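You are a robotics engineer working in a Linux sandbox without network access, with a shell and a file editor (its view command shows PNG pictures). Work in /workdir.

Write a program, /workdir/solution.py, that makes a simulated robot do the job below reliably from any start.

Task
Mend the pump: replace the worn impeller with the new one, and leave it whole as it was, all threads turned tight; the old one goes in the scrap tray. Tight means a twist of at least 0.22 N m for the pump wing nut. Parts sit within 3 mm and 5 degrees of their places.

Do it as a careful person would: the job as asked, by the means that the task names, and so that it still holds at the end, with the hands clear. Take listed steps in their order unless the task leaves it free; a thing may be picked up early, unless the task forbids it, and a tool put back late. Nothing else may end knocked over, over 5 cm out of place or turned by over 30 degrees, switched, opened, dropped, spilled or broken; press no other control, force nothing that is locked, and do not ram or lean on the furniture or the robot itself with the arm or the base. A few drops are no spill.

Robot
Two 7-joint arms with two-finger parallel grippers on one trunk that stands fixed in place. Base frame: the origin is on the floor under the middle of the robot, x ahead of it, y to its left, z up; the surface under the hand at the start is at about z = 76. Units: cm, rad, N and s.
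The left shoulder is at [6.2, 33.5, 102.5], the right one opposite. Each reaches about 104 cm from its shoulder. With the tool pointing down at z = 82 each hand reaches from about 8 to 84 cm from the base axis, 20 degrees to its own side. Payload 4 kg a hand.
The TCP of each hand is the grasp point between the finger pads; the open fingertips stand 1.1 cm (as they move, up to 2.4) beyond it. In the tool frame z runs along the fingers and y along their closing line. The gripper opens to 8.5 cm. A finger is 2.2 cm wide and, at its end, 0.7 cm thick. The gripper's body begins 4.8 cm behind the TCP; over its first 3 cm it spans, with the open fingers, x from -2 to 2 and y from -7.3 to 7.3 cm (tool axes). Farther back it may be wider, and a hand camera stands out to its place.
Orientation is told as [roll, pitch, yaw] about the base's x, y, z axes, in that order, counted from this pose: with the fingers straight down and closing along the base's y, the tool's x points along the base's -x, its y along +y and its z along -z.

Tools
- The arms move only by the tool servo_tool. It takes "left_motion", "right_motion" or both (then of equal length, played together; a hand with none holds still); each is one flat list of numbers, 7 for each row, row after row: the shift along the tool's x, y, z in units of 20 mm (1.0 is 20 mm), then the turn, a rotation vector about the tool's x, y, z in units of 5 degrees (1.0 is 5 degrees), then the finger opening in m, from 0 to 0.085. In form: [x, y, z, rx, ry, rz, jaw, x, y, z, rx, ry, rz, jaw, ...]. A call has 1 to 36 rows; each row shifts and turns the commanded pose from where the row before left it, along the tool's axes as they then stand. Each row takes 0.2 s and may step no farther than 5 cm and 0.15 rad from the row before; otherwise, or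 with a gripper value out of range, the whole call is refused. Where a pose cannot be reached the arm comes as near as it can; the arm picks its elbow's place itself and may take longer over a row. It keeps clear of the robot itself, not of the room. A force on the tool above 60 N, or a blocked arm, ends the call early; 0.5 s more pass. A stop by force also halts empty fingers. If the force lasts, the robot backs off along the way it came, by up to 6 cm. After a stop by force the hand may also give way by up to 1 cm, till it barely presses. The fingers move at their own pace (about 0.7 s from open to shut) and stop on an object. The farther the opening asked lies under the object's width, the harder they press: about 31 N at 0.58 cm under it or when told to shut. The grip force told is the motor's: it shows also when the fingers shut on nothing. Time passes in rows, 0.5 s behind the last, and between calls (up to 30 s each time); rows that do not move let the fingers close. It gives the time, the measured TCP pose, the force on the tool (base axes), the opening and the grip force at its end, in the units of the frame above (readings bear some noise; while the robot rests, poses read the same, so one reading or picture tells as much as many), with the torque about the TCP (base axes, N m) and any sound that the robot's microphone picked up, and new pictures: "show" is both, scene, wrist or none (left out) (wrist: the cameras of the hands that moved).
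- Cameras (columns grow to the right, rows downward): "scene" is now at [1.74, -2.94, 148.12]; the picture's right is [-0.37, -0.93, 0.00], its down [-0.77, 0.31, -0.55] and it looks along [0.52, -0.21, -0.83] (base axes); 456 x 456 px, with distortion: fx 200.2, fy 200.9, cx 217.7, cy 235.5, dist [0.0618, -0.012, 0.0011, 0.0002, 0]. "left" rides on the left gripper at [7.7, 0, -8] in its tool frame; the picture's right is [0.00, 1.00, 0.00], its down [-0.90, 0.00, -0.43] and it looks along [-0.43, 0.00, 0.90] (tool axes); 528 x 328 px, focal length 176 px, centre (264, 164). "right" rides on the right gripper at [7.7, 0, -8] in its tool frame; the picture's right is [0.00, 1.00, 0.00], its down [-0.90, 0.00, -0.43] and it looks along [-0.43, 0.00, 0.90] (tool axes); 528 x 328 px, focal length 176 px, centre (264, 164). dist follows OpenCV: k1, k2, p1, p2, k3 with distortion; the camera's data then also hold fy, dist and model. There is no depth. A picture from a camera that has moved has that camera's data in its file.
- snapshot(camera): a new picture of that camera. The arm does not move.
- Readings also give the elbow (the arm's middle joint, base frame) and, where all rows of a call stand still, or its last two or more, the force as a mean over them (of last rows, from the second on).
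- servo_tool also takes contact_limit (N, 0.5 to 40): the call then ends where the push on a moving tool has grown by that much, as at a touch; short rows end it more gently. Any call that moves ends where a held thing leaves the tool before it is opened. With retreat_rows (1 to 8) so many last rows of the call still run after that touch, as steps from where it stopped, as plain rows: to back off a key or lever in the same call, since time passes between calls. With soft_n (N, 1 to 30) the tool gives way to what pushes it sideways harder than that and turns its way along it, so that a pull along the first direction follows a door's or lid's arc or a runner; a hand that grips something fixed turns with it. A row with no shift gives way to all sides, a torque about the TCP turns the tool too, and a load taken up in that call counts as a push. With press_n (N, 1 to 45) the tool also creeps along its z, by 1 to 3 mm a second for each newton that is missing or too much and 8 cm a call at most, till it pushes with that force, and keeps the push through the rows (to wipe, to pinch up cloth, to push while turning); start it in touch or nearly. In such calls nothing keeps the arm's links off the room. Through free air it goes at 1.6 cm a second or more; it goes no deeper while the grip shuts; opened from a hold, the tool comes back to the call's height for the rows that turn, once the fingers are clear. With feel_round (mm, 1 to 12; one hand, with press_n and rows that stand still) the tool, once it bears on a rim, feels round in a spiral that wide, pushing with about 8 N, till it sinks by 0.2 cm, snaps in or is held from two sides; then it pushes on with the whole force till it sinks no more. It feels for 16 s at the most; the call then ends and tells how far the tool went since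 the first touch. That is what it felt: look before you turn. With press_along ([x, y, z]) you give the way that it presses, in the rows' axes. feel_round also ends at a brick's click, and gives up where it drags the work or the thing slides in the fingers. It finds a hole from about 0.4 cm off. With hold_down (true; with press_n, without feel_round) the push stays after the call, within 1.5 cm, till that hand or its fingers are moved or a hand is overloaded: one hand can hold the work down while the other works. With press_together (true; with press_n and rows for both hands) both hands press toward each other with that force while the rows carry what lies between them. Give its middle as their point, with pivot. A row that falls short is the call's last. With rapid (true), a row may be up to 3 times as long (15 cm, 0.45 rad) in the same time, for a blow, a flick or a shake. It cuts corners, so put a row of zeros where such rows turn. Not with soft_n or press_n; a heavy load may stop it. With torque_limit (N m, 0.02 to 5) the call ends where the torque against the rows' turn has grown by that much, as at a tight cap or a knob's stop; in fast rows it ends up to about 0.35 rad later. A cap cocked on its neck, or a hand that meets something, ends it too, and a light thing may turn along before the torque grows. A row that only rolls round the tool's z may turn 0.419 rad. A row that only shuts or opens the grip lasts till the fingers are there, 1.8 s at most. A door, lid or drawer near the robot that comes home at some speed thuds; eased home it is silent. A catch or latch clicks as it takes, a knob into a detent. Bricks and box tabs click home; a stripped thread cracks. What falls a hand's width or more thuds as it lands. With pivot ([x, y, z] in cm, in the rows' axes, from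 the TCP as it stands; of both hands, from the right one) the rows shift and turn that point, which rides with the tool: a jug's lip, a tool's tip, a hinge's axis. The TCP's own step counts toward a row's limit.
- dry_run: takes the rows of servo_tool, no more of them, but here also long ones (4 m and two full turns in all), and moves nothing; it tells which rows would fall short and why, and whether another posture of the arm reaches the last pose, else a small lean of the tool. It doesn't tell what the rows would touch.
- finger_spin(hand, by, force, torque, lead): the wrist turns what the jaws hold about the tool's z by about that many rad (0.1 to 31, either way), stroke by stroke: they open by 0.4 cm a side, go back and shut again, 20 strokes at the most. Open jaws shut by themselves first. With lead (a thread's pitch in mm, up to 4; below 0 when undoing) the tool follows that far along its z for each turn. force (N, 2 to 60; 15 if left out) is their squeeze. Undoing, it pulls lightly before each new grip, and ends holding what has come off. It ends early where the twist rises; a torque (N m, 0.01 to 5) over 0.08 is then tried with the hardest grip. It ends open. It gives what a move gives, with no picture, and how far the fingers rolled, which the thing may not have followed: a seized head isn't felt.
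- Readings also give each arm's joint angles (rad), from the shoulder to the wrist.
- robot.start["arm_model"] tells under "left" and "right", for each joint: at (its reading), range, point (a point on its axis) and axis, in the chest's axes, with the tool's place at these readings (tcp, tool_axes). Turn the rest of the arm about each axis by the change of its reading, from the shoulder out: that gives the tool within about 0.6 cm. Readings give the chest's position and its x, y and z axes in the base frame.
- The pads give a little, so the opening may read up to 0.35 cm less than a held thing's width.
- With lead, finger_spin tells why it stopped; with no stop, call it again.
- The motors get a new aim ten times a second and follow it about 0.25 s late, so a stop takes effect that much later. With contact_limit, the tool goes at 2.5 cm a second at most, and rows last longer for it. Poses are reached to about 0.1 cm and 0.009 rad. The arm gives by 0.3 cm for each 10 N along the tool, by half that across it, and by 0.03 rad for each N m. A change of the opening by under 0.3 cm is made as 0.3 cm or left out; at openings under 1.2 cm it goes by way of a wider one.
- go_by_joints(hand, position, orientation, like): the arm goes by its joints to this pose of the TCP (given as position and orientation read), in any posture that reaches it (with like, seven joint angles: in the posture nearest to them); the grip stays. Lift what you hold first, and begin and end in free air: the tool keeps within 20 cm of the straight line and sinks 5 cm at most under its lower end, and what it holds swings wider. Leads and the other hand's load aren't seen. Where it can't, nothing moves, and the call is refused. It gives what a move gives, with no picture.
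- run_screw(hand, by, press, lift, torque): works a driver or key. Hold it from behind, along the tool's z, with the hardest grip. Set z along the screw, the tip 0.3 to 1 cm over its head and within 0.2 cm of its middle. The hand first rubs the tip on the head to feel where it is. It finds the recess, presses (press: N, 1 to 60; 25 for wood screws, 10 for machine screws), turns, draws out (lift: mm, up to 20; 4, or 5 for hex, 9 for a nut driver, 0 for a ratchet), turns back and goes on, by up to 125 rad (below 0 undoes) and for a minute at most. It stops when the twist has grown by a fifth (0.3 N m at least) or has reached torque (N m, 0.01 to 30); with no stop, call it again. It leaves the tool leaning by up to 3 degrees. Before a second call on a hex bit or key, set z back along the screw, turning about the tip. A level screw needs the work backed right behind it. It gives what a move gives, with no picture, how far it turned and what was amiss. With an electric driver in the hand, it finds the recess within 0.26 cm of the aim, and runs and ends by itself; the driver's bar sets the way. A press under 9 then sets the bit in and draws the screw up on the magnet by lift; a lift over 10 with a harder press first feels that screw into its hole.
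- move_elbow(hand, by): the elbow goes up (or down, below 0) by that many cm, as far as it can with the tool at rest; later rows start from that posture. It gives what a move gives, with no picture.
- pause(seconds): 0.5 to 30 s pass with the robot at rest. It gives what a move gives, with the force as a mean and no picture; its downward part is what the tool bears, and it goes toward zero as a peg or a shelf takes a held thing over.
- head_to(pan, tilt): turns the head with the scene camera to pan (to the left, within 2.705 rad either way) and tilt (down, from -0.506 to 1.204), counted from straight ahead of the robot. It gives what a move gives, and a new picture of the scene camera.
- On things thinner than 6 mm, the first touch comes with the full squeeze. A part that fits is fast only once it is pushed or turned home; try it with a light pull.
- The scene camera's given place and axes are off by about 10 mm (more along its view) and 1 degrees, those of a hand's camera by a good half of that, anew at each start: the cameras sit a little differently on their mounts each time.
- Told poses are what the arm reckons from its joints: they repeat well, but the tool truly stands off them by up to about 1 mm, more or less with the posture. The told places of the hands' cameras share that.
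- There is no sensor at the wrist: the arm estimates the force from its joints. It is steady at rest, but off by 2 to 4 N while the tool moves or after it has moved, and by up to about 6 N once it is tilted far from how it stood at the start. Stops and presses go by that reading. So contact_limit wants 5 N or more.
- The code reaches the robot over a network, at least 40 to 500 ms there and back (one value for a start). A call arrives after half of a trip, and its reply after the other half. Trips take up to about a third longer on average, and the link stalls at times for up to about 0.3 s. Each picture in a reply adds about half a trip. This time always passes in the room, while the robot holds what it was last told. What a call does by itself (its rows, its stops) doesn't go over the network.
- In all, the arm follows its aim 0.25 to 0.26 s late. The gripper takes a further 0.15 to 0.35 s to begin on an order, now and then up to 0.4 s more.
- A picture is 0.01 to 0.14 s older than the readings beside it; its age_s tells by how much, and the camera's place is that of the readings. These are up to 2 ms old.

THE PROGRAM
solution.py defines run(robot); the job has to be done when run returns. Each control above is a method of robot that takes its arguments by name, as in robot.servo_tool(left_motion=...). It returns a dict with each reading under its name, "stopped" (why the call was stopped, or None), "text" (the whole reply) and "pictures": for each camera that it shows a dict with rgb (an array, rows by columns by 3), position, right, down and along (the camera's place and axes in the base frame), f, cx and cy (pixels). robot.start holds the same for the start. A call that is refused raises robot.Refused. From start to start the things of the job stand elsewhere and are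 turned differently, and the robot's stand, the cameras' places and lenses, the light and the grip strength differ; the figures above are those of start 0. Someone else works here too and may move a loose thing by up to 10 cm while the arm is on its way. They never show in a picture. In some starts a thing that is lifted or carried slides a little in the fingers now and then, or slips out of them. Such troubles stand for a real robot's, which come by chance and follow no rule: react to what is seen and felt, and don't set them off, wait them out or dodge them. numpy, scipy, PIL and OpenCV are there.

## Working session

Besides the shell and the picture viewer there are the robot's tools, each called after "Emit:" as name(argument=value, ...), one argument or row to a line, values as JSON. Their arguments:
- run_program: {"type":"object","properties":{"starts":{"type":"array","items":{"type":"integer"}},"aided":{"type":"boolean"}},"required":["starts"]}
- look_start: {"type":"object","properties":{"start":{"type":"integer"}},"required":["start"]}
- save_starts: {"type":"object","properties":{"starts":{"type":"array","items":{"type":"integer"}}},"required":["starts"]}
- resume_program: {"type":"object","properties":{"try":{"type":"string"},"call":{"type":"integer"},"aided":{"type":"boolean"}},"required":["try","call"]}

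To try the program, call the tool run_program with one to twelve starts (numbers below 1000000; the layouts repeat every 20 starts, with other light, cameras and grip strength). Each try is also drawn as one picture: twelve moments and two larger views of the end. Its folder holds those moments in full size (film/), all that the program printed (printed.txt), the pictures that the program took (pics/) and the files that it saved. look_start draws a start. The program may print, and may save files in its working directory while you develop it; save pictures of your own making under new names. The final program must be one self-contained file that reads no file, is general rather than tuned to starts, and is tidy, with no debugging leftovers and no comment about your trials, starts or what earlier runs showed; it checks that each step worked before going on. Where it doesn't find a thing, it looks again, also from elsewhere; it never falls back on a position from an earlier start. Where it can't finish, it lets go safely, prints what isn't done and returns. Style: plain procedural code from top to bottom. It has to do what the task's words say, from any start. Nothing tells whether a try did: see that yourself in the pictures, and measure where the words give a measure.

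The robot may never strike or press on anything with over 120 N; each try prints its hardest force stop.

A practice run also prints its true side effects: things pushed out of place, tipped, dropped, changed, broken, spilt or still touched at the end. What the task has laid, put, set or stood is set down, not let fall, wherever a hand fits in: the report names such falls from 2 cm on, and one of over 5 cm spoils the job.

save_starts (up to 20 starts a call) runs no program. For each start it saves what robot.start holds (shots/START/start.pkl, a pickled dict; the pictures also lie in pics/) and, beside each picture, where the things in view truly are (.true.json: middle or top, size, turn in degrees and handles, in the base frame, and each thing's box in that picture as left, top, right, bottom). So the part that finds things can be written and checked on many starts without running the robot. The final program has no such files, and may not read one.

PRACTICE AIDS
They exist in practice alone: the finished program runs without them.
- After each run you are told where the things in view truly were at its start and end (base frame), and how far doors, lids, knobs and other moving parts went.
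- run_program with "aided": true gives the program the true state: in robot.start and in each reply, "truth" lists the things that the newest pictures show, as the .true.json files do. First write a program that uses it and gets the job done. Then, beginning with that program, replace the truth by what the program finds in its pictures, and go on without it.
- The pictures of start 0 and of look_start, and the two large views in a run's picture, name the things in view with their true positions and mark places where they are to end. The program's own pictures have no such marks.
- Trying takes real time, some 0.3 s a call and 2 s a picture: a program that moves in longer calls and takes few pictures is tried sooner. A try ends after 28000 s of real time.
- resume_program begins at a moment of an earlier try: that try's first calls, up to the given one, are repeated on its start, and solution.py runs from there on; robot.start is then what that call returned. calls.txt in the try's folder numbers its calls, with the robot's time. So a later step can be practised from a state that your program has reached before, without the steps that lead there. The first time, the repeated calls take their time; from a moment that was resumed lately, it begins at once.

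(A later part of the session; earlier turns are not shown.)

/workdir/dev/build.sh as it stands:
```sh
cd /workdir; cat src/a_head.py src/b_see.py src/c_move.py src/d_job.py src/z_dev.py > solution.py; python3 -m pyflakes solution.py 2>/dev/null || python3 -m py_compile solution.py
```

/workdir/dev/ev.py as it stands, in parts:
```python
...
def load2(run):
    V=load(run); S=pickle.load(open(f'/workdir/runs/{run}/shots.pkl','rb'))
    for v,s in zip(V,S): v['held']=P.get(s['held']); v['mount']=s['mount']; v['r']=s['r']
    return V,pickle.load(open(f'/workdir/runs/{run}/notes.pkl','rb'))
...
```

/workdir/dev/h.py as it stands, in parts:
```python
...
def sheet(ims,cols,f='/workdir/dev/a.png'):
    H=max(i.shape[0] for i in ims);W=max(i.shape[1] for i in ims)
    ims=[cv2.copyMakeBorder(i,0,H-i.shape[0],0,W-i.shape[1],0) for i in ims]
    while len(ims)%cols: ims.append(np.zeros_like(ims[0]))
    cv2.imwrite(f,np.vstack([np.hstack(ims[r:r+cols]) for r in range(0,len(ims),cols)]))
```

```bash
cd /workdir && cat src/d_job.py
```

```text
# ---------------------------------------------------------------- finding things

def look_down(point, z, yaw):
    """A view of the point from above; with a part in the hand, from beside it."""
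    if state['held']:
        point = point - spin(yaw) @ DOWN @ [CAMERA[0] + 1, 0, 0]
    travel(hand_at([min(point[0], FAR), point[1]], z, yaw))
    return look()


def find(part, guess, yaw, z=CARRY + 1):
    """The part's pose on the guess's level: it is looked for round the guess, then all over the bench."""
    lookouts = [(guess[0], z, yaw, 13), (guess[0], z + 10, -PI / 2, 18)]
    for side in (-PI / 2, -3 * PI / 2):
        for y in sorted((-48, -30, -12, 6), key=lambda y: abs(y - guess[0][1])):
            lookouts.append((np.array([51, y, guess[0][2]]), z + 6, side, 26))
    for point, z, yaw, span in lookouts:
        pose = spot(look_down(point, z, yaw), part, (point, guess[1]), span)
        if pose:
            return pose
    raise Trouble(f"the {part['name']} is nowhere to be seen")


def on_pump(height, along=0.0):
    """The pose at that height over the bench, so far along the line of the studs."""
    return chain(state['pump'], (np.array([along, 0, height]), np.eye(3)))


def pump_yaw(side=0):
    """The hand's yaw across the line of the studs, or with the camera over the stud on that side."""
    return np.clip(yaw_of(state['pump']) - (1 + side) * PI / 2, -5.0, 0.0)


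def find_pump(top, yaw, z=CARRY + 1):
    """Measure anew where the pump stands, by its top: the cover or the open housing."""
    for _ in range(3):
        guess = on_pump(RIM)
        pose = find(top, guess, yaw, z)
        state['pump'] = standing(pose[0], BENCH, wrap(yaw_of(pose), PI, yaw_of(guess)))
        if apart(pose[0], guess[0]) < 1.5:
            break
    return view_of(state['reading'])


def fit_mount(sightings, cover):
    """The camera's true seat on the hand and the cover's pose that best explain all views."""
    def errors(values):
        pose = standing(values[6:], values[8], values[9])
        return np.concatenate([misfit(view, pose, matches, values[:6]) for view, matches in sightings]
                              + [values[:6] / [0.5, 0.5, 1.2, 0.015, 0.015, 0.015],
                                 [(values[8] - BENCH - RIM) / 0.02]])

    result = least_squares(errors, np.r_[state['mount'], cover[0], yaw_of(cover)], loss='soft_l1', f_scale=0.3)
    values = result.x
    return values[:6], standing(values[6:], values[8], values[9]), np.median(abs(result.fun))


def calibrate():
    """Find the pump, and learn from several views of its cover how the camera truly sits."""
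    cover = standing([50, -22], BENCH + RIM)
    for _ in range(4):
        state['mount'] = np.zeros(6)
        for z in (CARRY + 11, CARRY + 5):
            seen = find(COVER, cover, -PI / 2, z)
            cover = standing(seen[0], BENCH + RIM, wrap(yaw_of(seen), PI, -PI / 2))
        sightings = []
        for x, y, z, yaw, lean in ((0, 0, 5, -PI / 2, 0), (-3, 3, 0, -0.3, 0), (3, 3, 0, -PI / 2, 0),
                                   (-4, -3, 0, -PI, 0), (0, -2, 1, -PI, 0.3), (0, 2, 1, -PI, -0.3),
                                   (-3, -3, 0, -3 * PI / 2, 0)):
            travel(hand_at(cover[0] + [x, y, 0], CARRY + z, yaw, (lean, 0, 0)))
            view = look()
            pose, quality = fit(view, COVER, cover, 1.2, 0.1, UNSURE)
            note('cal', view, COVER, pose, quality)
            if quality > GOOD:
                sightings.append((view, match_edges(view, COVER, pose, 1.5)))
                state['mount'], cover, error = fit_mount(sightings, cover)
        if len(sightings) >= 5 and error < 0.35:
            state.update(calibrated=True, pump=standing(cover[0], BENCH, yaw_of(cover)))
            say('mount', state['mount'], error, len(sightings))
            return
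    raise Trouble('the pump could not be measured')


def survey():
    """Note where all things are, and map where the bench round the pump is bare."""
    at = state['at']
    at.update({nut['name']: on_pump(PLATE, nut['side'] * STUD) for nut in NUTS})
    at.update({COVER['name']: on_pump(RIM), WORN['name']: on_pump(SEAT)})
    view = look_down(state['pump'][0] + [3, 0, 0], CARRY + 12, -0.1)
    grid = level_grid(state['pump'][0], 45, 0.5)
    red, green, blue = (sample(view['rgb'][..., k], project(view, grid)) + 1 for k in range(3))
    wood = (red > 1.05 * green) & (red < 1.65 * green) & (green > 1.2 * blue) & in_sight(view, grid)
    wood = cv2.medianBlur(wood.astype(np.uint8), 5)
    state['bare'] = grid, 0.5 * cv2.distanceTransform(wood, cv2.DIST_L2, 5)
    for part in (TRAY, NEW):
        at[part['name']] = spot(view, part, state['pump'], 32) or find(part, state['pump'], -PI / 2)


def free_place(part):
    """A bare place for the part, near the pump and within easy reach."""
    grid, clearance = state['bare']
    for other in (*NUTS, COVER, NEW, WORN, TRAY):
        if other is not part:
            distance = np.linalg.norm((grid - state['at'][other['name']][0])[..., :2], axis=-1)
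            clearance = np.minimum(clearance, distance - other['radius'] - 1)
    offset = (grid - state['pump'][0])[..., :2]
    distance = np.linalg.norm(offset, axis=-1)
    faults = [part['radius'] + 4 - clearance, 15 + part['radius'] - distance, grid[..., 0] - (FAR - 4),
              np.linalg.norm((grid - SHOULDER)[..., :2], axis=-1) - 63]
    cost = distance + 0.5 * abs(offset[..., 0] + 2) + 20 * np.maximum(0, faults).sum(0)
    return grid.reshape(-1, 3)[cost.argmin()]


def avoid(point):
    grid, clearance = state['bare']
    state['bare'] = grid, np.minimum(clearance, np.linalg.norm(grid - point, axis=-1))


def locate(part):
    """Where the part now lies, on the pump or on the bench."""
    guess = state['at'][part['name']]
    if apart(guess[0], state['pump'][0]) < 14 and guess[0][2] > BENCH + SEAT - 1:
        view = look_down(state['pump'][0], CARRY + 1, pump_yaw())
        for height in part['perches']:
            pose = spot(view, part, on_pump(height), STUD)
            if pose and abs(pose[0][2] - BENCH - height) < 2.5:
                return pose
    outward = guess[0] - state['pump'][0]
    yaw = np.clip(wrap(np.arctan2(outward[1], outward[0]) - PI, 2 * PI, MID_YAW), -4.8, -0.3)
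    return find(part, lying(part, guess[0], BENCH, spin(yaw_of(guess))), yaw)


# ---------------------------------------------------------------- handling parts
# A hold is the pose of the held part in the tool's frame.

SHOULDER = np.array([6.2, -33.5, 102.5])
# The hand as balls in the tool's frame: x, y, z and radius.
HAND = np.array([[0, 4.5, -5, 2.2], [0, -4.5, -5, 2.2], [0, 0, -10, 4.0], [0, 0, -15, 4.5],
                 [7.7, 0, -9, 3.0], [0, 0, -23, 6.0]])


def awkwardness(hand):
    """How far the hand would cut into the room round the pump or at the bench's back, or overreach."""
    balls = place(hand, HAND[:, :3])
    x, y, z = place(inverse(state['pump']), balls).T
    from_pump = np.hypot(np.maximum(0, np.hypot(x, y) - 9), np.maximum(0, z - BOSS_TOP))
    from_back = 0.8 * (FAR + 3 + 0.7 * z - balls[:, 0])
    stretch = np.linalg.norm(backed(hand, 39)[0] - SHOULDER) - 71
    return (np.maximum(0, HAND[:, 3] - np.array([from_pump, from_back])).sum() + 2 * max(0, stretch)
            + 0.1 * abs(hand_yaw(hand) - MID_YAW))


def righting_pitch(hold):
    """The pitch, as far as the bench allows it, at which the held part is upright."""
    return np.clip(np.arctan2(hold[1][0, 2], -hold[1][2, 2]), -0.52, 1.2)


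def plan_grip(part, pose):
    """The hand's pose for taking the part, and whether that is the plain, square grip.

    The hand leans where the pump or the wall is in its way, and for a nut that has tipped over:
    that is taken by its wing tips, so that a swing of the hand stands it up again.
    """
    tipped = is_nut(part) and tilt_of(pose) > 0.5
    frame = standing(place(pose, 1.3 * UP), lowest(part, pose) - 0.33, yaw_of(pose)) if tipped else pose
    step = PI / 6 if is_nut(part) else part['period']
    options = []
    for angle in part['across'] + np.arange(0, 2 * PI - 0.01, step):
        for pitch in (0.0, -0.25, 0.25, -0.52, 0.52):
            axes = pitched(angle, pitch)
            tip = np.array([-0.8 * np.tanh(4 * pitch), 0, FINGERTIP])
            height = part['grip'] - FINGERTIP + (1.1 - abs(tip[0])) * abs(np.sin(pitch))
            hand = chain(frame, (height * UP - axes @ tip, axes))
            hold = chain(inverse(hand), pose)
            left_over = tilt_of(chain((hand[0], pitched(0, righting_pitch(hold))), hold))
            crooked = abs(np.cos(angle) if tipped else np.sin(angle)) if is_nut(part) else 0.0
            cost = awkwardness(hand) + 2 * crooked + 3 * abs(pitch) + (9 * max(0.6, left_over) if tipped else 0)
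            if -5.1 < hand_yaw(hand) < 0.05:
                options.append((cost, hand, not tipped and pitch == 0 and crooked < 0.1))
    return min(options, key=lambda option: option[0])[1:]


def check_grip(part):
    if not part['width'] - 0.3 < state['reading']['right_width'] < part['width'] + 0.6:
        raise Mishap(f"the {part['name']} is not in the fingers")


def see_hold(part, hold):
    """Measure anew how the part sits in the fingers."""
    view = look()
    check_grip(part)
    pose, quality = refine(view, part, chain(view['tool'], hold), HELD_NUT) if is_nut(part) else fit(
        view, part, chain(view['tool'], hold), 1.0, 0.25, HELD)
    note('held', view, part, pose, quality)
    return chain(inverse(view['tool']), pose) if quality > 0.35 else hold


def let_go(part, hold):
    """Open the fingers and rise straight off the part."""
    state['at'][part['name']] = chain(tool(), hold)
    state['held'] = None
    set_jaw(max(part['opening'], state['reading']['right_width'] + 1.4))
    go(raised(tool(), 4))


def approach(part):
    """Bring the open hand round the part, following it if it has moved; gives the hold and its kind."""
    pose = locate(part)
    hand, plain = plan_grip(part, pose)
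    for _ in range(4):
        opening = part['opening'] if plain else max(part['opening'], 5.0)
        travel(backed(hand, 4 if plain else 8), opening)
        if not (plain or sink(backed(hand, 8))) or not sink(backed(hand, 4)):
            break
        pose = spot(look(), part, pose, 3)
        if not pose:
            break
        state['at'][part['name']] = pose
        before = hand
        hand, plain = plan_grip(part, pose)
        shift, rotation = chain(inverse(before), hand)
        if np.linalg.norm(shift) < 2 and Rotation.from_matrix(rotation).magnitude() < 0.3:
            settle(backed(hand, 4))
            if sink(hand, max(opening, part['opening'] if plain else 5.0)) or not plain:
                return chain(inverse(tool()), pose), plain
            break
        go(backed(tool(), 4))
    raise Mishap(f"the {part['name']} is not where it was seen")


def fetch(part):
    """Pick the part up from wherever it lies, in the plain grip; gives the hold."""
    for _ in range(5):
        hold, plain = approach(part)
        if set_jaw(0) < 0.25:
            raise Mishap(f"the fingers missed the {part['name']}")
        if plain:
            check_grip(part)
            hold = hold[0] * [1, 0, 1], hold[1]
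        state.update(held=part, hold=hold)
        go(backed(tool(), 4 if plain else 8), step=1)
        if plain:
            return see_hold(part, hold)
        park(part, hold)
    raise Trouble(f"the {part['name']} cannot be taken upright")


def resting_hand(part, hold, axes, point, level):
    """The hand's pose with these axes that sets the held part down on that level over the point."""
    pose = chain((np.zeros(3), axes), hold)
    corners = np.array([[-1.1, 0, FINGERTIP], [1.1, 0, FINGERTIP]]) @ axes[2]
    return np.r_[(point - pose[0])[:2], level - min(lowest(part, pose), *corners)], axes


def park(part, hold):
    """Stand the held part on a bare place of the bench."""
    for _ in range(4):
        point = free_place(part)
        hand = min((resting_hand(part, hold, pitched(yaw, righting_pitch(hold)), point, BENCH)
                    for yaw in (-0.05, -PI / 2, -PI, -3 * PI / 2)), key=awkwardness)
        travel(hand)
        if sink(raised(hand, 2)) and bear_down(hand) < 1.3:
            let_go(part, hold)
            return
        avoid(point)
    raise Trouble(f"there is no room for the {part['name']}")


def hand_for(part, hold, target, yaw):
    """The hand's pose, near this yaw, that puts the held part at the target."""
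    hand = chain(target, inverse(hold))
    more = wrap(hand_yaw(hand), part['period'], yaw) - hand_yaw(hand)
    return chain((target[0], spin(more) @ target[1]), inverse(hold))


def seat(part, hold, height, hover):
    """Lower the held part onto the pump until it sits at that height, and let go of it."""
    nudges = [(0, 0, 0), (0, 0, 0), (1, 0, 0), (-1, 0, 0), (0, 1, 0), (0, -1, 0), (0, 0, 1), (0, 0, -1)]
    for attempt, (x, y, angle) in enumerate(nudges):
        if attempt % 2 == 0:
            find_pump(HOUSING, pump_yaw(), CARRY + 3)
        target = chain(on_pump(height), standing([0.12 * x, 0.12 * y], 0, 0.1 * angle * part['slack']))
        if attempt % 2 == 0:
            travel(hand_for(part, hold, target, pump_yaw()))
        go(raised(hand_for(part, hold, target, pump_yaw()), hover), step=2)
        hold = see_hold(part, hold)
        hand = hand_for(part, hold, target, pump_yaw())
        settle(raised(hand, hover))
        gap = bear_down(hand)
        say('seat', part['name'], attempt, round(gap, 2))
        if gap < 0.6:
            let_go(part, hold)
            return
        go(raised(tool(), hover - gap), step=1)
    raise Mishap(f"the {part['name']} does not go into its place")


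def sits(part, height, top):
    """Whether the part is seen to sit squarely at that height on the pump."""
    view = find_pump(top, pump_yaw())
    pose, quality = fit(view, part, on_pump(height), 0.3, 0.15, (1, 1, 1, 0.05, 0.05, 1))
    note('sits', view, part, pose, quality)
    shift, rotation = chain(inverse(on_pump(height)), pose)
    return quality > GOOD and np.linalg.norm(shift) < 0.3 and Rotation.from_matrix(rotation).magnitude() < 0.06


def free_hand():
    """Empty the hand, rise, and bring the arm back into its easy posture."""
    part = state['held']
    if part and state['reading']['right_width'] > 0.25:
        go(raised(tool(), 2), step=1)
        park(part, state['hold'])
    elif part:
        state['at'][part['name']] = standing(tool()[0], tool()[0][2])
        state['held'] = None
    set_jaw(np.clip(state['reading']['right_width'] + 1.4, CLEAR, 8.5))
    x, y, z = tool()[0]
    if z < CARRY - 1 or x > FAR + 1:
        go(backed(tool(), 6))
        travel(hand_at([min(x, FAR), y], CARRY, hand_yaw(tool())))
    ease_arm(state['pump'][0] + [-5, -5, 28])


def until_done(step, *arguments):
    """Repeat a step until it has worked."""
    for _ in range(10):
        try:
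            free_hand()
            if step(*arguments):
                return
        except Mishap as mishap:
            say('MISHAP', step.__name__, str(mishap)[:70], state['reading']['right_position'], state['reading']['right_width'])
            pass
    raise Trouble('a step failed again and again')


# ---------------------------------------------------------------- the nuts

CLEAR = 4.4                                  # the opening that passes round a nut's wings
TWIST = 0.42                                 # N m read at the wrist: safely above the 0.22 asked for


def nut_on_stud(nut):
    """Look at the nut's stud; gives the yaw of the wings on it, or None if it is bare."""
    view = find_pump(COVER, pump_yaw(nut['side']))
    guess = on_pump(PLATE + 0.2, nut['side'] * STUD)
    hub = place(guess, arc([0, 0, 0.85], 0.55, 24)[:, :3])
    brass = np.median(sample(shaded(view, nut, 0.5), project(view, hub)))
    pose, quality = fit(view, nut, guess, 0.2, PI / 2, (0.1, 0.1, 0.4, 0.004, 0.004, 1))
    note('nut on', view, nut, pose, quality)
    say('brass', brass)
    return yaw_of(pose) if brass > 20 else None


def comes_free():
    """Pull lightly on the nut in the fingers: a nut on its thread does not follow."""
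    start = tool()
    for pull, least in ((0.25, 0.1), (0.3, 0.36)):
        play([row((0, 0, -pull)), row(), row()])
        say(' pull', round(tool()[0][2] - start[0][2], 2), state['reading']['right_force'][2], quiet=True)
        if tool()[0][2] - start[0][2] < least:
            return False
    return True


def unscrew(nut, wings):
    """Turn the nut off its stud, half a turn a stroke, and lift it; gives the hold."""
    stud = on_pump(PLATE, nut['side'] * STUD)[0]
    yaw = wrap(wings, PI, HIGH - PI / 2 - 0.7)
    travel(hand_at(stud, stud[2], yaw), CLEAR)
    if not sink(hand_at(stud, stud[2] + 2.7, yaw)):
        raise Mishap('something is in the way of the nut')
    for stroke in range(24):
        grip = hand_at(stud, stud[2] + 2.7 + min(0.4, 0.04 * stroke), yaw)
        play(rows_between(tool(), grip) + [row(jaw=0)] * 2 + roll_rows(HIGH - yaw, -0.05, jaw=0))
        check_grip(nut)
        state['strokes'][nut['name']] += 1
        if state['strokes'][nut['name']] > 8 and comes_free():
            say('free after', stroke + 1)
            state.update(held=nut, hold=(np.array([0, 0, 2.55]), DOWN))
            go(raised(tool(), 3), step=1)
            return state['hold']
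        play([row(jaw=CLEAR)] * 2 + roll_rows(-PI, jaw=CLEAR))
        yaw = LOW
    raise Mishap('the nut does not come off')


def start_nut(nut, hold):
    """Set the held nut on its stud and turn it until its thread has caught."""
    nudges = [(0, 0), (0, 0), (1, 0), (-1, 0), (0, 1), (0, -1)]
    for attempt, nudge in enumerate(nudges):
        if attempt % 2 == 0:
            find_pump(COVER, pump_yaw())
        stud = on_pump(STUD_TOP - 0.2, nut['side'] * STUD)[0] + 0.12 * np.r_[nudge, 0]
        axes = pitched(-0.5, 0)
        if attempt % 2 == 0:
            travel((stud - axes @ hold[0], axes))
        go(raised((stud - axes @ hold[0], axes), 1.2), step=2)
        hold = see_hold(nut, hold)
        axes = pitched(-0.5, righting_pitch(hold))
        hand = stud - axes @ hold[0], axes
        settle(raised(hand, 1.2))
        gap = bear_down(hand)
        see_hold(nut, hold)  # DEV
        say('start', attempt, round(gap, 2), hold[0])
        if gap > 0.45:
            hold = hold[0] + [0, 0, gap - 0.2], hold[1]
        elif gap > -0.35:
            state['at'][nut['name']] = stud, np.eye(3)
            state['held'] = None
            count = int(np.ceil((hand_yaw(tool()) - LOW) / 0.14))
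            rotation = tool()[1].T @ UP * (LOW - hand_yaw(tool())) / count
            play([row(rotation=rotation)] * count, press_n=4, pivot=[float(value) for value in hold[0]])
            check_grip(nut)
            play([row((0, 0, -0.12))])
            if not comes_free():
                return
            state['held'] = nut
        go(raised(tool(), 1.5), step=1)
    raise Mishap('the nut does not catch its thread')


def twist():
    return state['reading']['right_wrist_torque'][2]


def turn_down(idle):
    """Turn the gripped nut to the end of the stroke, slowly once it bears; tells whether it got tight."""
    for _ in range(40):
        left = hand_yaw(tool()) - LOW
        if twist() - idle > 0.22 or state['reading']['right_width'] > 1.4:
            play(roll_rows(-min(left, 0.1)) + [row()] * 2)
        else:
            play(roll_rows(-left, 0.05 * left / PI, step=0.2), torque_limit=0.35)
        say('  felt', round(twist() - idle, 2), state['reading']['right_width'], round(hand_yaw(tool()) - LOW, 2))
        if twist() - idle >= TWIST or hand_yaw(tool()) < LOW + 0.06:
            break
    return twist() - idle >= TWIST


def tighten(nut, wings):
    """Run the nut down, half a turn a stroke, until the wrist feels it tight."""
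    stud = on_pump(PLATE, nut['side'] * STUD)[0]
    for stroke in range(24):
        yaw = wrap(wings, PI, LOW + PI / 2 + 0.6)
        play([row(jaw=CLEAR)] * 2 + roll_rows(yaw - hand_yaw(tool()), jaw=CLEAR))
        if not sink(hand_at(stud, stud[2] + 2.75, yaw)):
            raise Mishap('something is in the way of the nut')
        idle = twist()
        set_jaw(0)
        check_grip(nut)
        if turn_down(idle):
            loaded = twist()
            set_jaw(CLEAR)
            say('  open', stroke, loaded, twist())
            if loaded - twist() > TWIST - 0.1:
                go(raised(tool(), 4))
                return
        wings = hand_yaw(tool())
    raise Mishap('the nut does not get tight')


# ---------------------------------------------------------------- the job

def take_off_nut(nut):
    wings = nut_on_stud(nut)
    if wings is not None:
        park(nut, unscrew(nut, wings))
    else:
        park(nut, fetch(nut))
    return True


def take_off_cover():
    park(COVER, fetch(COVER))
    return True


def find_tray():
    state['at'][TRAY['name']] = find(TRAY, state['at'][TRAY['name']], -PI / 2)
    return state['at'][TRAY['name']]


def scrap_worn_impeller():
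    tray = find_tray()
    hold = fetch(WORN)
    for _ in range(4):
        lean = turn([0, -np.clip((tray[0][0] - FAR) / 30, 0, 0.35), 0])
        hand = min((resting_hand(WORN, hold, lean @ pitched(yaw, 0), tray[0], BENCH + 0.4)
                    for yaw in (-0.05, -PI / 2, -PI, -3 * PI / 2)), key=awkwardness)
        travel(hand)
        if sink(raised(hand, 4)):
            view = look()
            seen, quality = fit(view, TRAY, tray, 1.5, 0.1)
            note('tray', view, TRAY, seen, quality)
            if quality > 0.4 and apart(seen[0], tray[0]) < 1.2 and bear_down(hand) < 1.3:
                let_go(WORN, hold)
                tray = find_tray()
                pose = spot(view_of(state['reading']), WORN, raised(tray, 0.4), 3)
                return pose is not None and all(abs(chain(inverse(tray), pose)[0][:2]) < (3.0, 1.8))
        tray = find_tray()
    raise Mishap('the worn impeller could not be set down in the tray')


def put_in_new_impeller():
    seat(NEW, fetch(NEW), SEAT, 2.8)
    return sits(NEW, SEAT, HOUSING)


def put_on_cover():
    seat(COVER, fetch(COVER), RIM, 1.9)
    return sits(COVER, RIM, COVER)


def put_on_nut(nut):
    wings = nut_on_stud(nut)
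    if wings is None:
        start_nut(nut, fetch(nut))
        wings = hand_yaw(tool())
    else:
        travel(hand_at(on_pump(0, nut['side'] * STUD)[0], CARRY, -PI / 2), CLEAR)
    tighten(nut, wings)
    return nut_on_stud(nut) is not None


def run(robot):
    state.update(robot=robot, reading=robot.start, jaw=8.5, held=None, calibrated=False, at={},
                 strokes={nut['name']: 0 for nut in NUTS})
    steps = [(take_off_nut, NUTS[0]), (take_off_nut, NUTS[1]), (take_off_cover,), (scrap_worn_impeller,),
             (put_in_new_impeller,), (put_on_cover,), (put_on_nut, NUTS[0]), (put_on_nut, NUTS[1])]
    try:
        park_left_hand()
        ease_arm([46, -26, 112])
        calibrate()
        survey()
        while steps:
            until_done(*steps[0])
            steps.pop(0)
        free_hand()
        print('The pump is mended.')
    except (Trouble, Mishap) as trouble:
        print(f'Stopped: {trouble}. Not done:', ', '.join(step[0].__name__.replace('_', ' ') for step in steps))
        try:
            free_hand()
        except (Trouble, Mishap):
            print('The hand could not be brought clear.')
```

```bash
cd /workdir; cat dev/h.py dev/ev.py dev/x.sh dev/x1.py; ls runs
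```

```text
# offline harness
import pickle,time,sys
src=''.join(open('/workdir/src/'+f).read() for f in ('a_head.py','b_see.py'))
exec(src)
np.set_printoptions(precision=2,suppress=True,linewidth=170)
def load(run):
    out=[]
    for x in pickle.load(open(f'/workdir/runs/{run}/shots.pkl','rb')):
        if x['cam']!='right': out.append(None); continue
        r=x['r'] if 'right_position' in x['r'] else {**r,**x['r']}
        v=view_of({**r,'pictures':{'right':x['pic']}}); v['truth']=r.get('truth',[]); v['tag']=x['tag']; out.append(v)
    return out
def true(v,name,near=None):
    ts=[t for t in v['truth'] if name in t['name'] and 'centre' in t]
    if not ts: return None
    t=min(ts,key=lambda t:np.linalg.norm(t['centre']-(v['tool'][0] if near is None else near)))
    c=np.array(t['centre'][:2]); y=np.radians(t['yaw'])
    if name=='sump': return standing(c-spin(y)[:2,1]*1.3,89.5,y)
    return standing(c,t['foot_top_z'][0],y)
def err(p,t,part): return np.r_[p[0]-t[0],np.degrees(wrap(yaw_of(p)-yaw_of(t),part['period'])),np.degrees(tilt_of(p))]
def draw(v,part,pose,sc=3,half=70):
    pts,n=contour(v,part,pose); w=place(pose,pts); uv=project(v,w); s=in_sight(v,w); c=uv.mean(0)
    M=np.array([[sc,0,sc*(half-c[0])],[0,sc,sc*(half-c[1])]]); im=cv2.warpAffine(v['rgb'],M,(int(2*half*sc),)*2,flags=cv2.INTER_CUBIC)
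    im=np.clip(im,0,255).astype(np.uint8)[...,::-1].copy()
    for q,k in zip(uv@M[:,:2].T+M[:,2],s): cv2.circle(im,tuple(int(round(a)) for a in q),1,(255,255,0) if k else (0,0,255),-1)
    return im
def sheet(ims,cols,f='/workdir/dev/a.png'):
    H=max(i.shape[0] for i in ims);W=max(i.shape[1] for i in ims)
    ims=[cv2.copyMakeBorder(i,0,H-i.shape[0],0,W-i.shape[1],0) for i in ims]
    while len(ims)%cols: ims.append(np.zeros_like(ims[0]))
    cv2.imwrite(f,np.vstack([np.hstack(ims[r:r+cols]) for r in range(0,len(ims),cols)]))
exec(open('/workdir/dev/h.py').read())
import glob
P={p['name']:p for p in (COVER,HOUSING,NEW,WORN,TRAY,*NUTS)}; P['wing nut']=NUTS[0]; TN={'cover':'cover','pump':'sump','new impeller':'new','worn impeller':'worn','scrap tray':'tray','wing nut':'nut','first wing nut':'nut','second wing nut':'nut'}
def load2(run):
    V=load(run); S=pickle.load(open(f'/workdir/runs/{run}/shots.pkl','rb'))
    for v,s in zip(V,S): v['held']=P.get(s['held']); v['mount']=s['mount']; v['r']=s['r']
    return V,pickle.load(open(f'/workdir/runs/{run}/notes.pkl','rb'))
if __name__=='__main__' and len(sys.argv)>1:
    G={}
    for d in sorted(glob.glob(f'/workdir/runs/{sys.argv[1]}_*')):
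        V,N=load2(d.split('/')[-1])
        for n in N:
            v=V[n['shot']]; t=true(v,TN[n['part']],n['pose'][0])
            if t is None or n['tag']=='cal': continue
            e=err(n['pose'],t,P[n['part']]); e[:2]=(v['tool'][1].T@np.r_[e[:2],0])[:2]
            G.setdefault((n['tag'],n['part']),[]).append((np.r_[e,n['quality']],d[-2:].strip('t')+'#%d'%n['shot']))
    for k,l in G.items():
        a=np.array([x for x,_ in l]); print(k,len(a),'med',np.median(a,0),'max',abs(a[:,:5]).max(0),'minq %.2f'%a[:,5].min())
        for x,w in l:
            if np.hypot(*x[:2])>0.22 or x[5]<0.5: print('     ',w,x)
# usage: bash dev/x.sh dev/xN.py RUN  -> solution.py = program + experiment (defines trial()); state is taken from RUN's shots
cd /workdir; bash dev/build.sh
python3 - "$1" "$2" <<'P'
import sys,pickle
S=pickle.load(open(f'/workdir/runs/{sys.argv[2]}/shots.pkl','rb'))
py=[t for s in S for t in s['r'].get('truth',[]) if 'sump' in t['name'] and 'centre' in t][0]['centre'][1]
open('/workdir/solution.py','a').write(f'''
def _run(robot):
    state.update(robot=robot, reading=robot.start, jaw=0, held=None, calibrated=True, at={{}}, strokes={{n['name']: 0 for n in NUTS}},
                 mount=np.array({[float(a) for a in S[-1]['mount']]}), pump=standing([53, {py}], BENCH, -PI/2))
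    trial()
def truth(name):
    return [(t['centre'], t['yaw'], t['tilt']) for t in state['reading'].get('truth', []) if name in t['name'] and 'centre' in t]
'''+open(sys.argv[1]).read())
P
def trial():
    nut = NUTS[1]
    hold = (np.array([0, 0, 2.55]), DOWN)
    state['at'] = {}
    go(raised(tool(), -2.4)); set_jaw(3); go(raised(tool(), 4)); free_hand(); survey()
    state['at'][nut['name']] = standing([51, -0.6], BENCH)
    rng = np.random.default_rng(1)
    for k, (pitch, roll, h) in enumerate(((0.0, 1.0, 7), (1.0, 0.6, 8), (1.1, 0.0, 12), (0.7, -0.9, 15), (0.3, -1.1, 10), (1.1, -0.8, 20), (0.5, 0.5, 20))):
        try:
            free_hand()
            hold = fetch(nut)
            say('FETCHED', truth('nut'))
            yaw = -PI + rng.uniform(-.5, .5) + (roll / np.hypot(roll, pitch)) * 0
            axes = turn([0, -np.hypot(pitch, roll) * 0.85, 0]) @ spin(-PI + np.arctan2(roll, pitch)) @ DOWN
            axes = spin(rng.uniform(-.2, .7)) @ axes
            hand = np.array([49, 2, BENCH + h + 3]), axes
            travel(hand); go(hand)
            state['held'] = None; set_jaw(4); 
            state['at'][nut['name']] = standing([50, 2], BENCH)
            travel(hand_at([49, 2], CARRY, -PI / 2)); look()
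            say('DROPPED', k, truth('nut'))
        except (Mishap, Trouble) as e:
            say('EXC', repr(e))
    free_hand(); fetch(nut); say('FETCHED', truth('nut'))
002_start0
003_start0
004_start0
005_start0
006_start0
006_start11
006_start12
006_start14
006_start17
006_start2
007_start0
008_start0
009_start0
010_start0
011_start0
012_start1
012_start4
013_start4
014_start0
014_start11
014_start2
014_start7
015_start0
016_start0
017_start0
017_start10
017_start11
017_start13
017_start17
017_start3
017_start5
017_start7
```

```bash
cd /workdir && ls runs/017_start10 runs/017_start10/film; grep -v '^      c' runs/017_start10/log.txt | head -120
```

```text
runs/017_start10:
calls.txt
film
film.png
log.txt
notes.pkl
pics
printed.txt
shots.pkl
solution.py

runs/017_start10/film:
00_0s.png
01_34s.png
02_59s.png
03_83s.png
04_117s.png
05_152s.png
06_209s.png
07_259s.png
08_324s.png
09_404s.png
10_503s.png
11_602s.png
18    spot #0 cover [ 53.46 -17.39  88.93] 89.7 0.8 q0.97
21    spot #1 cover [ 53.45 -17.3   89.02] -90.3 0.7 q0.92
23    cal #2 cover [ 53.44 -17.31  89.  ] -90.3 0.8 q0.93
26    cal #3 cover [ 52.37 -16.87  89.55] -90.1 0.4 q0.93
30    cal #4 cover [ 53.   -17.5   89.52] -90.3 0.3 q0.91
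34    cal #5 cover [ 53.02 -17.55  89.5 ] -90.4 0.3 q0.91
37    cal #6 cover [ 52.97 -17.51  89.48] -90.3 0.2 q0.95
40    cal #7 cover [ 53.01 -17.5   89.48] -90.3 0.3 q0.92
44    cal #8 cover [ 52.98 -17.52  89.46] -90.1 0.2 q0.91
44 mount [-0.48  0.66 -0.27  0.01  0.   -0.  ] 0.1693238163795831 7
53    spot #9 scrap tray [ 69.93 -31.04  75.99] -99.2 0.0 q0.68
53    spot #9 new impeller [ 51.46 -33.02  76.  ] -107.6 0.0 q0.82
65    spot #10 cover [ 52.97 -17.51  89.48] -90.3 0.1 q0.91
65    nut on #10 first wing nut [ 52.93 -24.3   90.1 ] -88.4 0.0 q0.72
65 brass 90.88904
143  pull 0.0 -3.7
153  pull 0.0 -5.2
163  pull 0.0 -2.7
173  pull 0.18 -2.1
175  pull 0.42 -2.4
175 free after 12
185 MISHAP take_off_nut stopped in row 24 (right hand): the held thing left the tool; the comm [50.92, -1.49, 85.29] 0.0
203    spot #11 cover [ 52.98 -17.54  89.48] -90.4 0.1 q0.93
203    nut on #11 first wing nut [ 52.95 -23.95  90.29] 179.9 0.0 q0.32
203 brass 4.78666
210    spot #12 first wing nut [50.85 -1.55 76.  ] -0.2 0.0 q0.91
221    spot #13 first wing nut [50.78 -1.6  76.01] -1.0 0.0 q0.83
231    held #14 first wing nut [50.75 -1.62 80.07] -0.9 0.2 q0.75
260    spot #15 cover [ 53.01 -17.53  89.48] -90.4 0.0 q0.96
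260    nut on #15 second wing nut [ 53.08 -10.74  90.26] -88.8 0.0 q0.60
260 brass 89.27548
342  pull 0.0 -5.0
352  pull 0.05 -4.5
363  pull 0.0 -4.9
374  pull 0.08 -0.4
380 MISHAP take_off_nut stopped in row 5 (right hand): the held thing left the tool; the comma [53.07, -10.67, 93.17] 0.0
393    spot #16 cover [ 53.13 -17.52  89.51] -91.3 0.1 q0.96
393    nut on #16 second wing nut [ 53.14 -11.16  90.45] 178.8 0.0 q0.19
393 brass 3.9353557
397    spot #17 second wing nut [ 47.87 -14.84  91.  ] -76.2 118.0 q0.62
407    spot #18 second wing nut [ 47.87 -14.84  91.  ] -76.2 118.0 q0.00
407 MISHAP take_off_nut the second wing nut is not where it was seen [44.23, -14.4, 96.02] 4.99
414    spot #19 cover [ 53.11 -17.53  89.47] -91.3 0.0 q0.98
414    nut on #19 second wing nut [ 53.02 -11.17  90.46] -179.0 0.0 q0.13
414 brass 4.156037
419    spot #20 second wing nut [ 47.19 -14.76  90.  ] -62.3 0.0 q0.51
426    spot #21 second wing nut [ 47.07 -14.89  90.  ] -76.2 0.0 q0.26
426 MISHAP take_off_nut the second wing nut is not where it was seen [47.25, -14.8, 96.62] 2.99
431    spot #22 cover [ 53.09 -17.52  89.48] -91.3 0.0 q0.96
431    nut on #22 second wing nut [ 53.25 -11.07  90.5 ] 176.7 0.1 q0.37
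431 brass 3.8239198
435    spot #23 second wing nut [ 48.05 -20.09  91.  ] -95.6 118.0 q0.48
435    spot #23 second wing nut [ 49.63 -14.84  93.1 ] -76.5 118.0 q0.55
447    spot #24 second wing nut [ 50.17 -13.99  93.15] -85.2 118.7 q0.23
447 MISHAP take_off_nut the second wing nut is not where it was seen [46.15, -14.35, 98.14] 4.99
454    spot #25 cover [ 53.09 -17.53  89.48] -91.3 0.0 q0.98
454    nut on #25 second wing nut [ 53.27 -11.18  90.41] -1.7 0.0 q0.26
454 brass 2.5885568
459    spot #26 second wing nut [ 48.36 -21.29  91.  ] -6.6 118.0 q0.50
459    spot #26 second wing nut [ 49.33 -20.75  92.1 ] 80.7 0.0 q0.48
464    spot #27 second wing nut [ 53.01 -10.71  76.  ] -90.2 0.0 q0.00
467    spot #28 second wing nut [ 67.84 -12.14  77.78] -52.7 179.9 q0.70
479 MISHAP take_off_nut the second wing nut is not where it was seen [65.59, -9.11, 84.06] 5.08
489    spot #29 cover [ 53.13 -17.52  89.5 ] -91.3 0.1 q0.97
489    nut on #29 second wing nut [ 53.25 -11.1   90.37] -3.4 0.0 q0.26
489 brass 5.058361
493    spot #30 second wing nut [ 48.41 -21.32  91.  ] -6.2 118.0 q0.50
493    spot #30 second wing nut [ 49.34 -21.    92.1 ] 75.1 0.0 q0.53
500    spot #31 second wing nut [ 49.01 -21.65  92.1 ] -82.5 0.0 q0.37
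500 MISHAP take_off_nut the second wing nut is not where it was seen [49.33, -21.03, 98.69] 2.99
506    spot #32 cover [ 53.1  -17.54  89.49] -91.3 0.1 q0.97
506    nut on #32 second wing nut [ 53.1  -11.16  90.38] 178.5 0.0 q0.25
506 brass 4.6031456
511    spot #33 second wing nut [ 47.97 -14.55  91.  ] -77.2 118.0 q0.60
521    spot #34 second wing nut [ 48.56 -15.03  91.09] -78.6 120.1 q0.24
521 MISHAP take_off_nut the second wing nut is not where it was seen [44.43, -14.05, 95.97] 4.99
531    spot #35 cover [ 53.1  -17.52  89.51] -91.3 0.1 q0.97
531    nut on #35 second wing nut [ 53.26 -11.15  90.39] 179.1 0.0 q0.19
531 brass 3.9359012
536    spot #36 second wing nut [ 48.47 -21.24  90.99] -9.9 118.0 q0.55
544    spot #37 second wing nut [ 47.4  -22.2   90.91] -0.4 117.9 q0.20
544 MISHAP take_off_nut the second wing nut is not where it was seen [48.2, -23.42, 96.47] 4.99
557    spot #38 cover [ 53.12 -17.52  89.49] -91.2 0.1 q0.97
557    nut on #38 second wing nut [ 53.14 -11.15  90.46] 178.8 0.0 q0.29
557 brass 4.1646247
561    spot #39 second wing nut [ 48.45 -21.35  91.  ] -6.5 118.0 q0.50
561    spot #39 second wing nut [ 49.79 -14.85  93.1 ] -83.0 118.0 q0.59
572    spot #40 second wing nut [ 49.61 -15.06  93.06] -75.3 117.4 q0.27
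572 MISHAP take_off_nut the second wing nut is not where it was seen [46.22, -13.99, 98.13] 4.99
579    spot #41 cover [ 53.11 -17.51  89.49] -91.3 0.1 q0.96
579    nut on #41 second wing nut [ 53.15 -11.1   90.44] 178.8 0.0 q0.18
579 brass 4.145708
583    spot #42 second wing nut [ 48.39 -21.23  90.99] -7.5 118.0 q0.53
592    spot #43 second wing nut [ 47.5  -22.25  90.94] 0.2 117.8 q0.18
592 MISHAP take_off_nut the second wing nut is not where it was seen [48.14, -23.33, 96.35] 4.99
```

```bash
cd /workdir && sed -n '/free after/,/#16/p' runs/017_start10/log.txt | awk 'NR<12 || /t3[5-9][0-9]/' | cut -c1-230; echo; grep -v '^      c' runs/017_start11/log.txt | sed -n '12,70p' | cut -c1-200
```

```text
175 free after 12
      c57 t176 [52.95, -24.35, 96.7] [0.002, 0.003, -1.199] F[0 2 0] T-0.2 w1.29 q[-0.5 -1.5  1. ]  
      c58 t180 [50.85, -1.44, 96.86] [0.002, 0.002, 3.142] F[1 1 1] T-0.2 w1.29 q[ 0.2 -0.9 -1. ]  
      c59 t185 [50.92, -1.49, 85.29] [0.0, 0.002, -3.14] F[2 0 1] T0.03 w0.0 q[ 0.2 -0.8 -1.1] stopped in row 24 (right hand): the held thing left the tool; the commanded 
185 MISHAP take_off_nut stopped in row 24 (right hand): the held thing left the tool; the comm [50.92, -1.49, 85.29] 0.0
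      c60 t187 [50.91, -1.5, 85.26] [0.0, 0.002, -3.14] F[2 0 1] T0.03 w4.44 q[ 0.2 -0.8 -1.1]  
      c61 t188 [50.88, -1.54, 91.33] [0.0, 0.002, -3.14] F[2 1 0] T-0.03 w4.44 q[ 0.2 -0.9 -1.1]  
      c62 t189 [50.92, -1.45, 96.97] [0.0, 0.002, -3.14] F[ 1  1 -1] T-0.11 w4.44 q[ 0.2 -0.9 -1. ]  
      c63 t196 [47.98, -22.56, 104.0] [0.0, 0.0, -1.571] F[1 1 0] T-0.08 w4.44 q[-0.1 -0.5  1.2]  
      c64 t202 [53.04, -17.44, 97.95] [-0.002, -0.003, 1.566] F[2 0 1] T-0.07 w4.44 q[ 0.4  0.2 -1.8]  
      c65 t203 [53.0, -17.47, 97.94] [-0.002, -0.003, 1.566] F[3 0 1] T-0.1 w4.44 q[ 0.4  0.2 -1.8]  
      c111 t351 [53.07, -10.6, 93.14] [0.003, 0.0, -1.191] F[-2  4  0] T-0.2 w1.29 q[-0.2 -1.3  0.8]  
      c112 t352 [53.11, -10.65, 93.19] [0.0, 0.002, -1.19] F[-1  4 -4] T-0.21 w1.29 q[-0.2 -1.3  0.8]  
      c113 t357 [53.09, -10.7, 93.51] [-0.005, 0.005, 1.944] F[ 1  0 -1] T-0.16 w4.39 q[ 1.   1.1 -1.1]  
      c114 t361 [53.09, -10.62, 93.08] [0.002, 0.0, -1.203] F[ 2  4 -1] T-0.15 w1.29 q[-0.2 -1.3  0.8]  
      c115 t363 [53.09, -10.62, 93.08] [0.0, 0.002, -1.203] F[ 3  5 -5] T-0.17 w1.29 q[-0.2 -1.3  0.8]  
      c116 t368 [53.06, -10.89, 93.41] [0.005, -0.004, 1.946] F[ 0 -1  0] T0.09 w4.39 q[ 1.   1.  -1.1]  
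      c117 t372 [53.27, -10.88, 93.3] [0.003, -0.01, -1.206] F[ 0 -2  6] T-0.18 w1.31 q[-0.2 -1.3  0.8]  
      c118 t374 [53.06, -10.62, 93.38] [0.0, -0.004, -1.204] F[2 0 0] T-0.12 w1.29 q[-0.1 -1.3  0.8]  
      c119 t378 [53.06, -10.66, 93.42] [0.0, 0.005, 1.936] F[ 1  1 -1] T-0.01 w4.39 q[ 1.   1.1 -1.1]  
      c120 t380 [53.07, -10.67, 93.17] [0.002, 0.004, 2.534] F[1 1 4] T-0.04 w0.0 q[ 0.8  0.6 -0.8] stopped in row 5 (right hand): the held thing left the tool; the commanded  
      c121 t382 [53.07, -10.67, 93.17] [0.0, 0.004, 2.534] F[0 0 0] T-0.08 w4.39 q[ 0.8  0.6 -0.7]  
      c122 t383 [53.06, -10.72, 99.2] [0.0, 0.005, 2.534] F[ 0  0 -1] T-0.16 w4.39 q[ 0.8  0.6 -0.8]  
      c123 t384 [53.11, -10.61, 96.91] [0.0, 0.004, 2.534] F[ 1 -1  1] T-0.14 w4.39 q[ 0.8  0.6 -0.8]  
      c124 t390 [48.02, -22.56, 104.04] [0.0, 0.004, -1.569] F[ 0 -1 -1] T-0.06 w4.39 q[-0.1 -0.5  1.2]  
      c125 t392 [52.99, -17.51, 97.93] [0.002, -0.007, -1.579] F[0 0 1] T-0.19 w4.39 q[ 0.  -0.5  1. ]  
      c126 t393 [53.0, -17.5, 97.93] [0.001, -0.005, -1.58] F[0 0 1] T-0.18 w4.39 q[ 0.  -0.5  1. ]  

50    spot #9 new impeller [ 39.65 -21.68  76.01] -58.9 0.0 q0.84
62    spot #10 cover [ 52.99 -17.52  89.46] -90.0 0.0 q0.91
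62    nut on #10 first wing nut [ 52.98 -24.32  90.09] -90.7 0.0 q0.66
62 brass 87.37414
138  pull 0.0 -6.4
148  pull 0.01 -6.1
158  pull 0.01 -3.2
168  pull 0.1 -1.3
175 MISHAP take_off_nut stopped in row 5 (right hand): the held thing left the tool; the comma [52.98, -24.38, 93.18] 0.0
190    spot #11 cover [ 52.97 -17.53  89.48] -90.1 0.0 q0.92
190    nut on #11 first wing nut [ 52.81 -24.    90.34] -3.8 0.0 q0.21
190 brass 0.19619815
194    spot #12 first wing nut [ 53.49 -21.31  89.99] 52.1 0.0 q0.72
199    spot #13 first wing nut [ 53.8  -21.06  91.78] 50.0 180.0 q0.63
208    spot #14 first wing nut [ 54.43 -19.84  91.08] -56.7 117.3 q0.48
208 MISHAP take_off_nut the first wing nut is not where it was seen [55.71, -22.66, 95.95] 5.04
226    spot #15 cover [ 52.98 -17.53  89.47] -90.1 0.0 q0.91
226    nut on #15 first wing nut [ 52.96 -24.02  90.25] -2.9 0.0 q0.16
226 brass 0.94844055
230    spot #16 first wing nut [ 53.47 -21.32  89.99] 52.5 0.0 q0.67
235    spot #17 first wing nut [ 53.44 -21.43  90.  ] 49.8 0.0 q0.57
240 MISHAP take_off_nut the first wing nut is not where it was seen [53.41, -21.47, 94.43] 3.04
253    spot #18 cover [ 52.99 -17.53  89.48] -90.1 0.0 q0.91
253    nut on #18 first wing nut [ 52.99 -24.03  90.3 ] -0.4 0.0 q0.16
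253 brass -0.043293588
257    spot #19 first wing nut [ 47.66 -14.81  91.  ] -72.9 118.0 q0.68
267    spot #20 first wing nut [ 47.88 -14.81  90.95] -61.0 115.8 q0.22
267 MISHAP take_off_nut the first wing nut is not where it was seen [44.08, -14.57, 95.99] 5.04
281    spot #21 cover [ 52.97 -17.5   89.47] -90.1 0.0 q0.90
281    nut on #21 first wing nut [ 52.93 -24.    90.23] -2.5 0.0 q0.19
281 brass 0.21940231
285    spot #22 first wing nut [ 53.5  -21.25  90.  ] 52.4 0.0 q0.65
290    spot #23 first wing nut [ 53.85 -21.09  91.78] 48.8 180.0 q0.62
299    spot #24 first wing nut [ 54.17 -19.37  91.06] -43.3 119.7 q0.53
307    spot #25 first wing nut [ 53.45 -21.15  90.06] 49.4 1.2 q0.71
315    spot #26 first wing nut [ 53.45 -21.34  90.07] 50.0 1.1 q0.63
322 MISHAP take_off_nut the first wing nut is not where it was seen [53.51, -21.35, 94.4] 3.04
334    spot #27 cover [ 52.97 -17.53  89.49] -90.1 0.0 q0.92
334    nut on #27 first wing nut [ 53.03 -24.05  90.37] -2.1 0.0 q0.22
334 brass 0.25303182
338    spot #28 first wing nut [ 53.49 -21.28  90.  ] 52.1 0.0 q0.60
343    spot #29 first wing nut [ 53.46 -21.39  90.  ] 48.6 0.0 q0.60
350 MISHAP take_off_nut the first wing nut is not where it was seen [53.47, -21.41, 94.43] 3.04
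362    spot #30 cover [ 52.98 -17.5   89.5 ] -90.1 0.0 q0.90
362    nut on #30 first wing nut [ 52.83 -23.97  90.35] -2.2 0.0 q0.21
362 brass 0.06959539
366    spot #31 first wing nut [ 47.65 -14.77  91.  ] -72.4 118.0 q0.70
377    spot #32 first wing nut [ 48.54 -15.71  91.07] -84.3 119.3 q0.20
377 MISHAP take_off_nut the first wing nut is not where it was seen [44.17, -14.59, 96.03] 5.04
391    spot #33 cover [ 52.99 -17.54  89.48] -90.1 0.0 q0.92
391    nut on #33 first wing nut [ 53.06 -24.03  90.35] -2.6 0.0 q0.22
391 brass 0.22749953
395    spot #34 first wing nut [ 53.51 -21.29  90.  ] 52.6 0.0 q0.56
400    spot #35 first wing nut [ 53.48 -21.39  90.  ] 49.8 0.0 q0.58
406 MISHAP take_off_nut the first wing nut is not where it was seen [53.48, -21.39, 94.43] 3.04
418    spot #36 cover [ 52.99 -17.52  89.49] -90.1 0.0 q0.91
418    nut on #36 first wing nut [ 52.95 -24.04  90.23] -3.4 0.0 q0.21
418 brass -0.4236248
423    spot #37 first wing nut [ 47.79 -14.67  91.  ] -75.5 118.0 q0.62
```

```bash
cd /workdir && cat > /tmp/v.py <<'E'
exec(open('dev/ev.py').read().split("if __name__")[0])
V,N=load2('017_start10')
ims=[cv2.resize(V[i]['rgb'].astype(np.uint8)[...,::-1],None,fx=1.5,fy=1.5,interpolation=cv2.INTER_CUBIC) for i in (16,17,27,28)]
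sheet(ims,2)
for i in (16,17,27,28): print(i,[(t['name'],t.get('centre'),t.get('yaw'),t.get('tilt')) for t in V[i]['truth'] if 'nut' in t['name']])
E
python3 /tmp/v.py
```

```text
16 [('pump wing nut', [51.9, -2.2, 76.7], -154.0, 90), ('pump wing nut', [50.8, -1.3, 76.9], 168.0, 0)]
17 [('pump wing nut', [51.9, -2.2, 76.7], -154.0, 90), ('pump wing nut', [50.8, -1.3, 76.9], 168.0, 0)]
27 [('pump wing nut', [51.9, -2.2, 76.7], -154.0, 90), ('pump wing nut', [50.8, -1.3, 76.9], 168.0, 0)]
28 [('pump wing nut', [51.9, -2.2, 76.7], -154.0, 90), ('pump wing nut', [50.8, -1.3, 76.9], 168.0, 0)]
```

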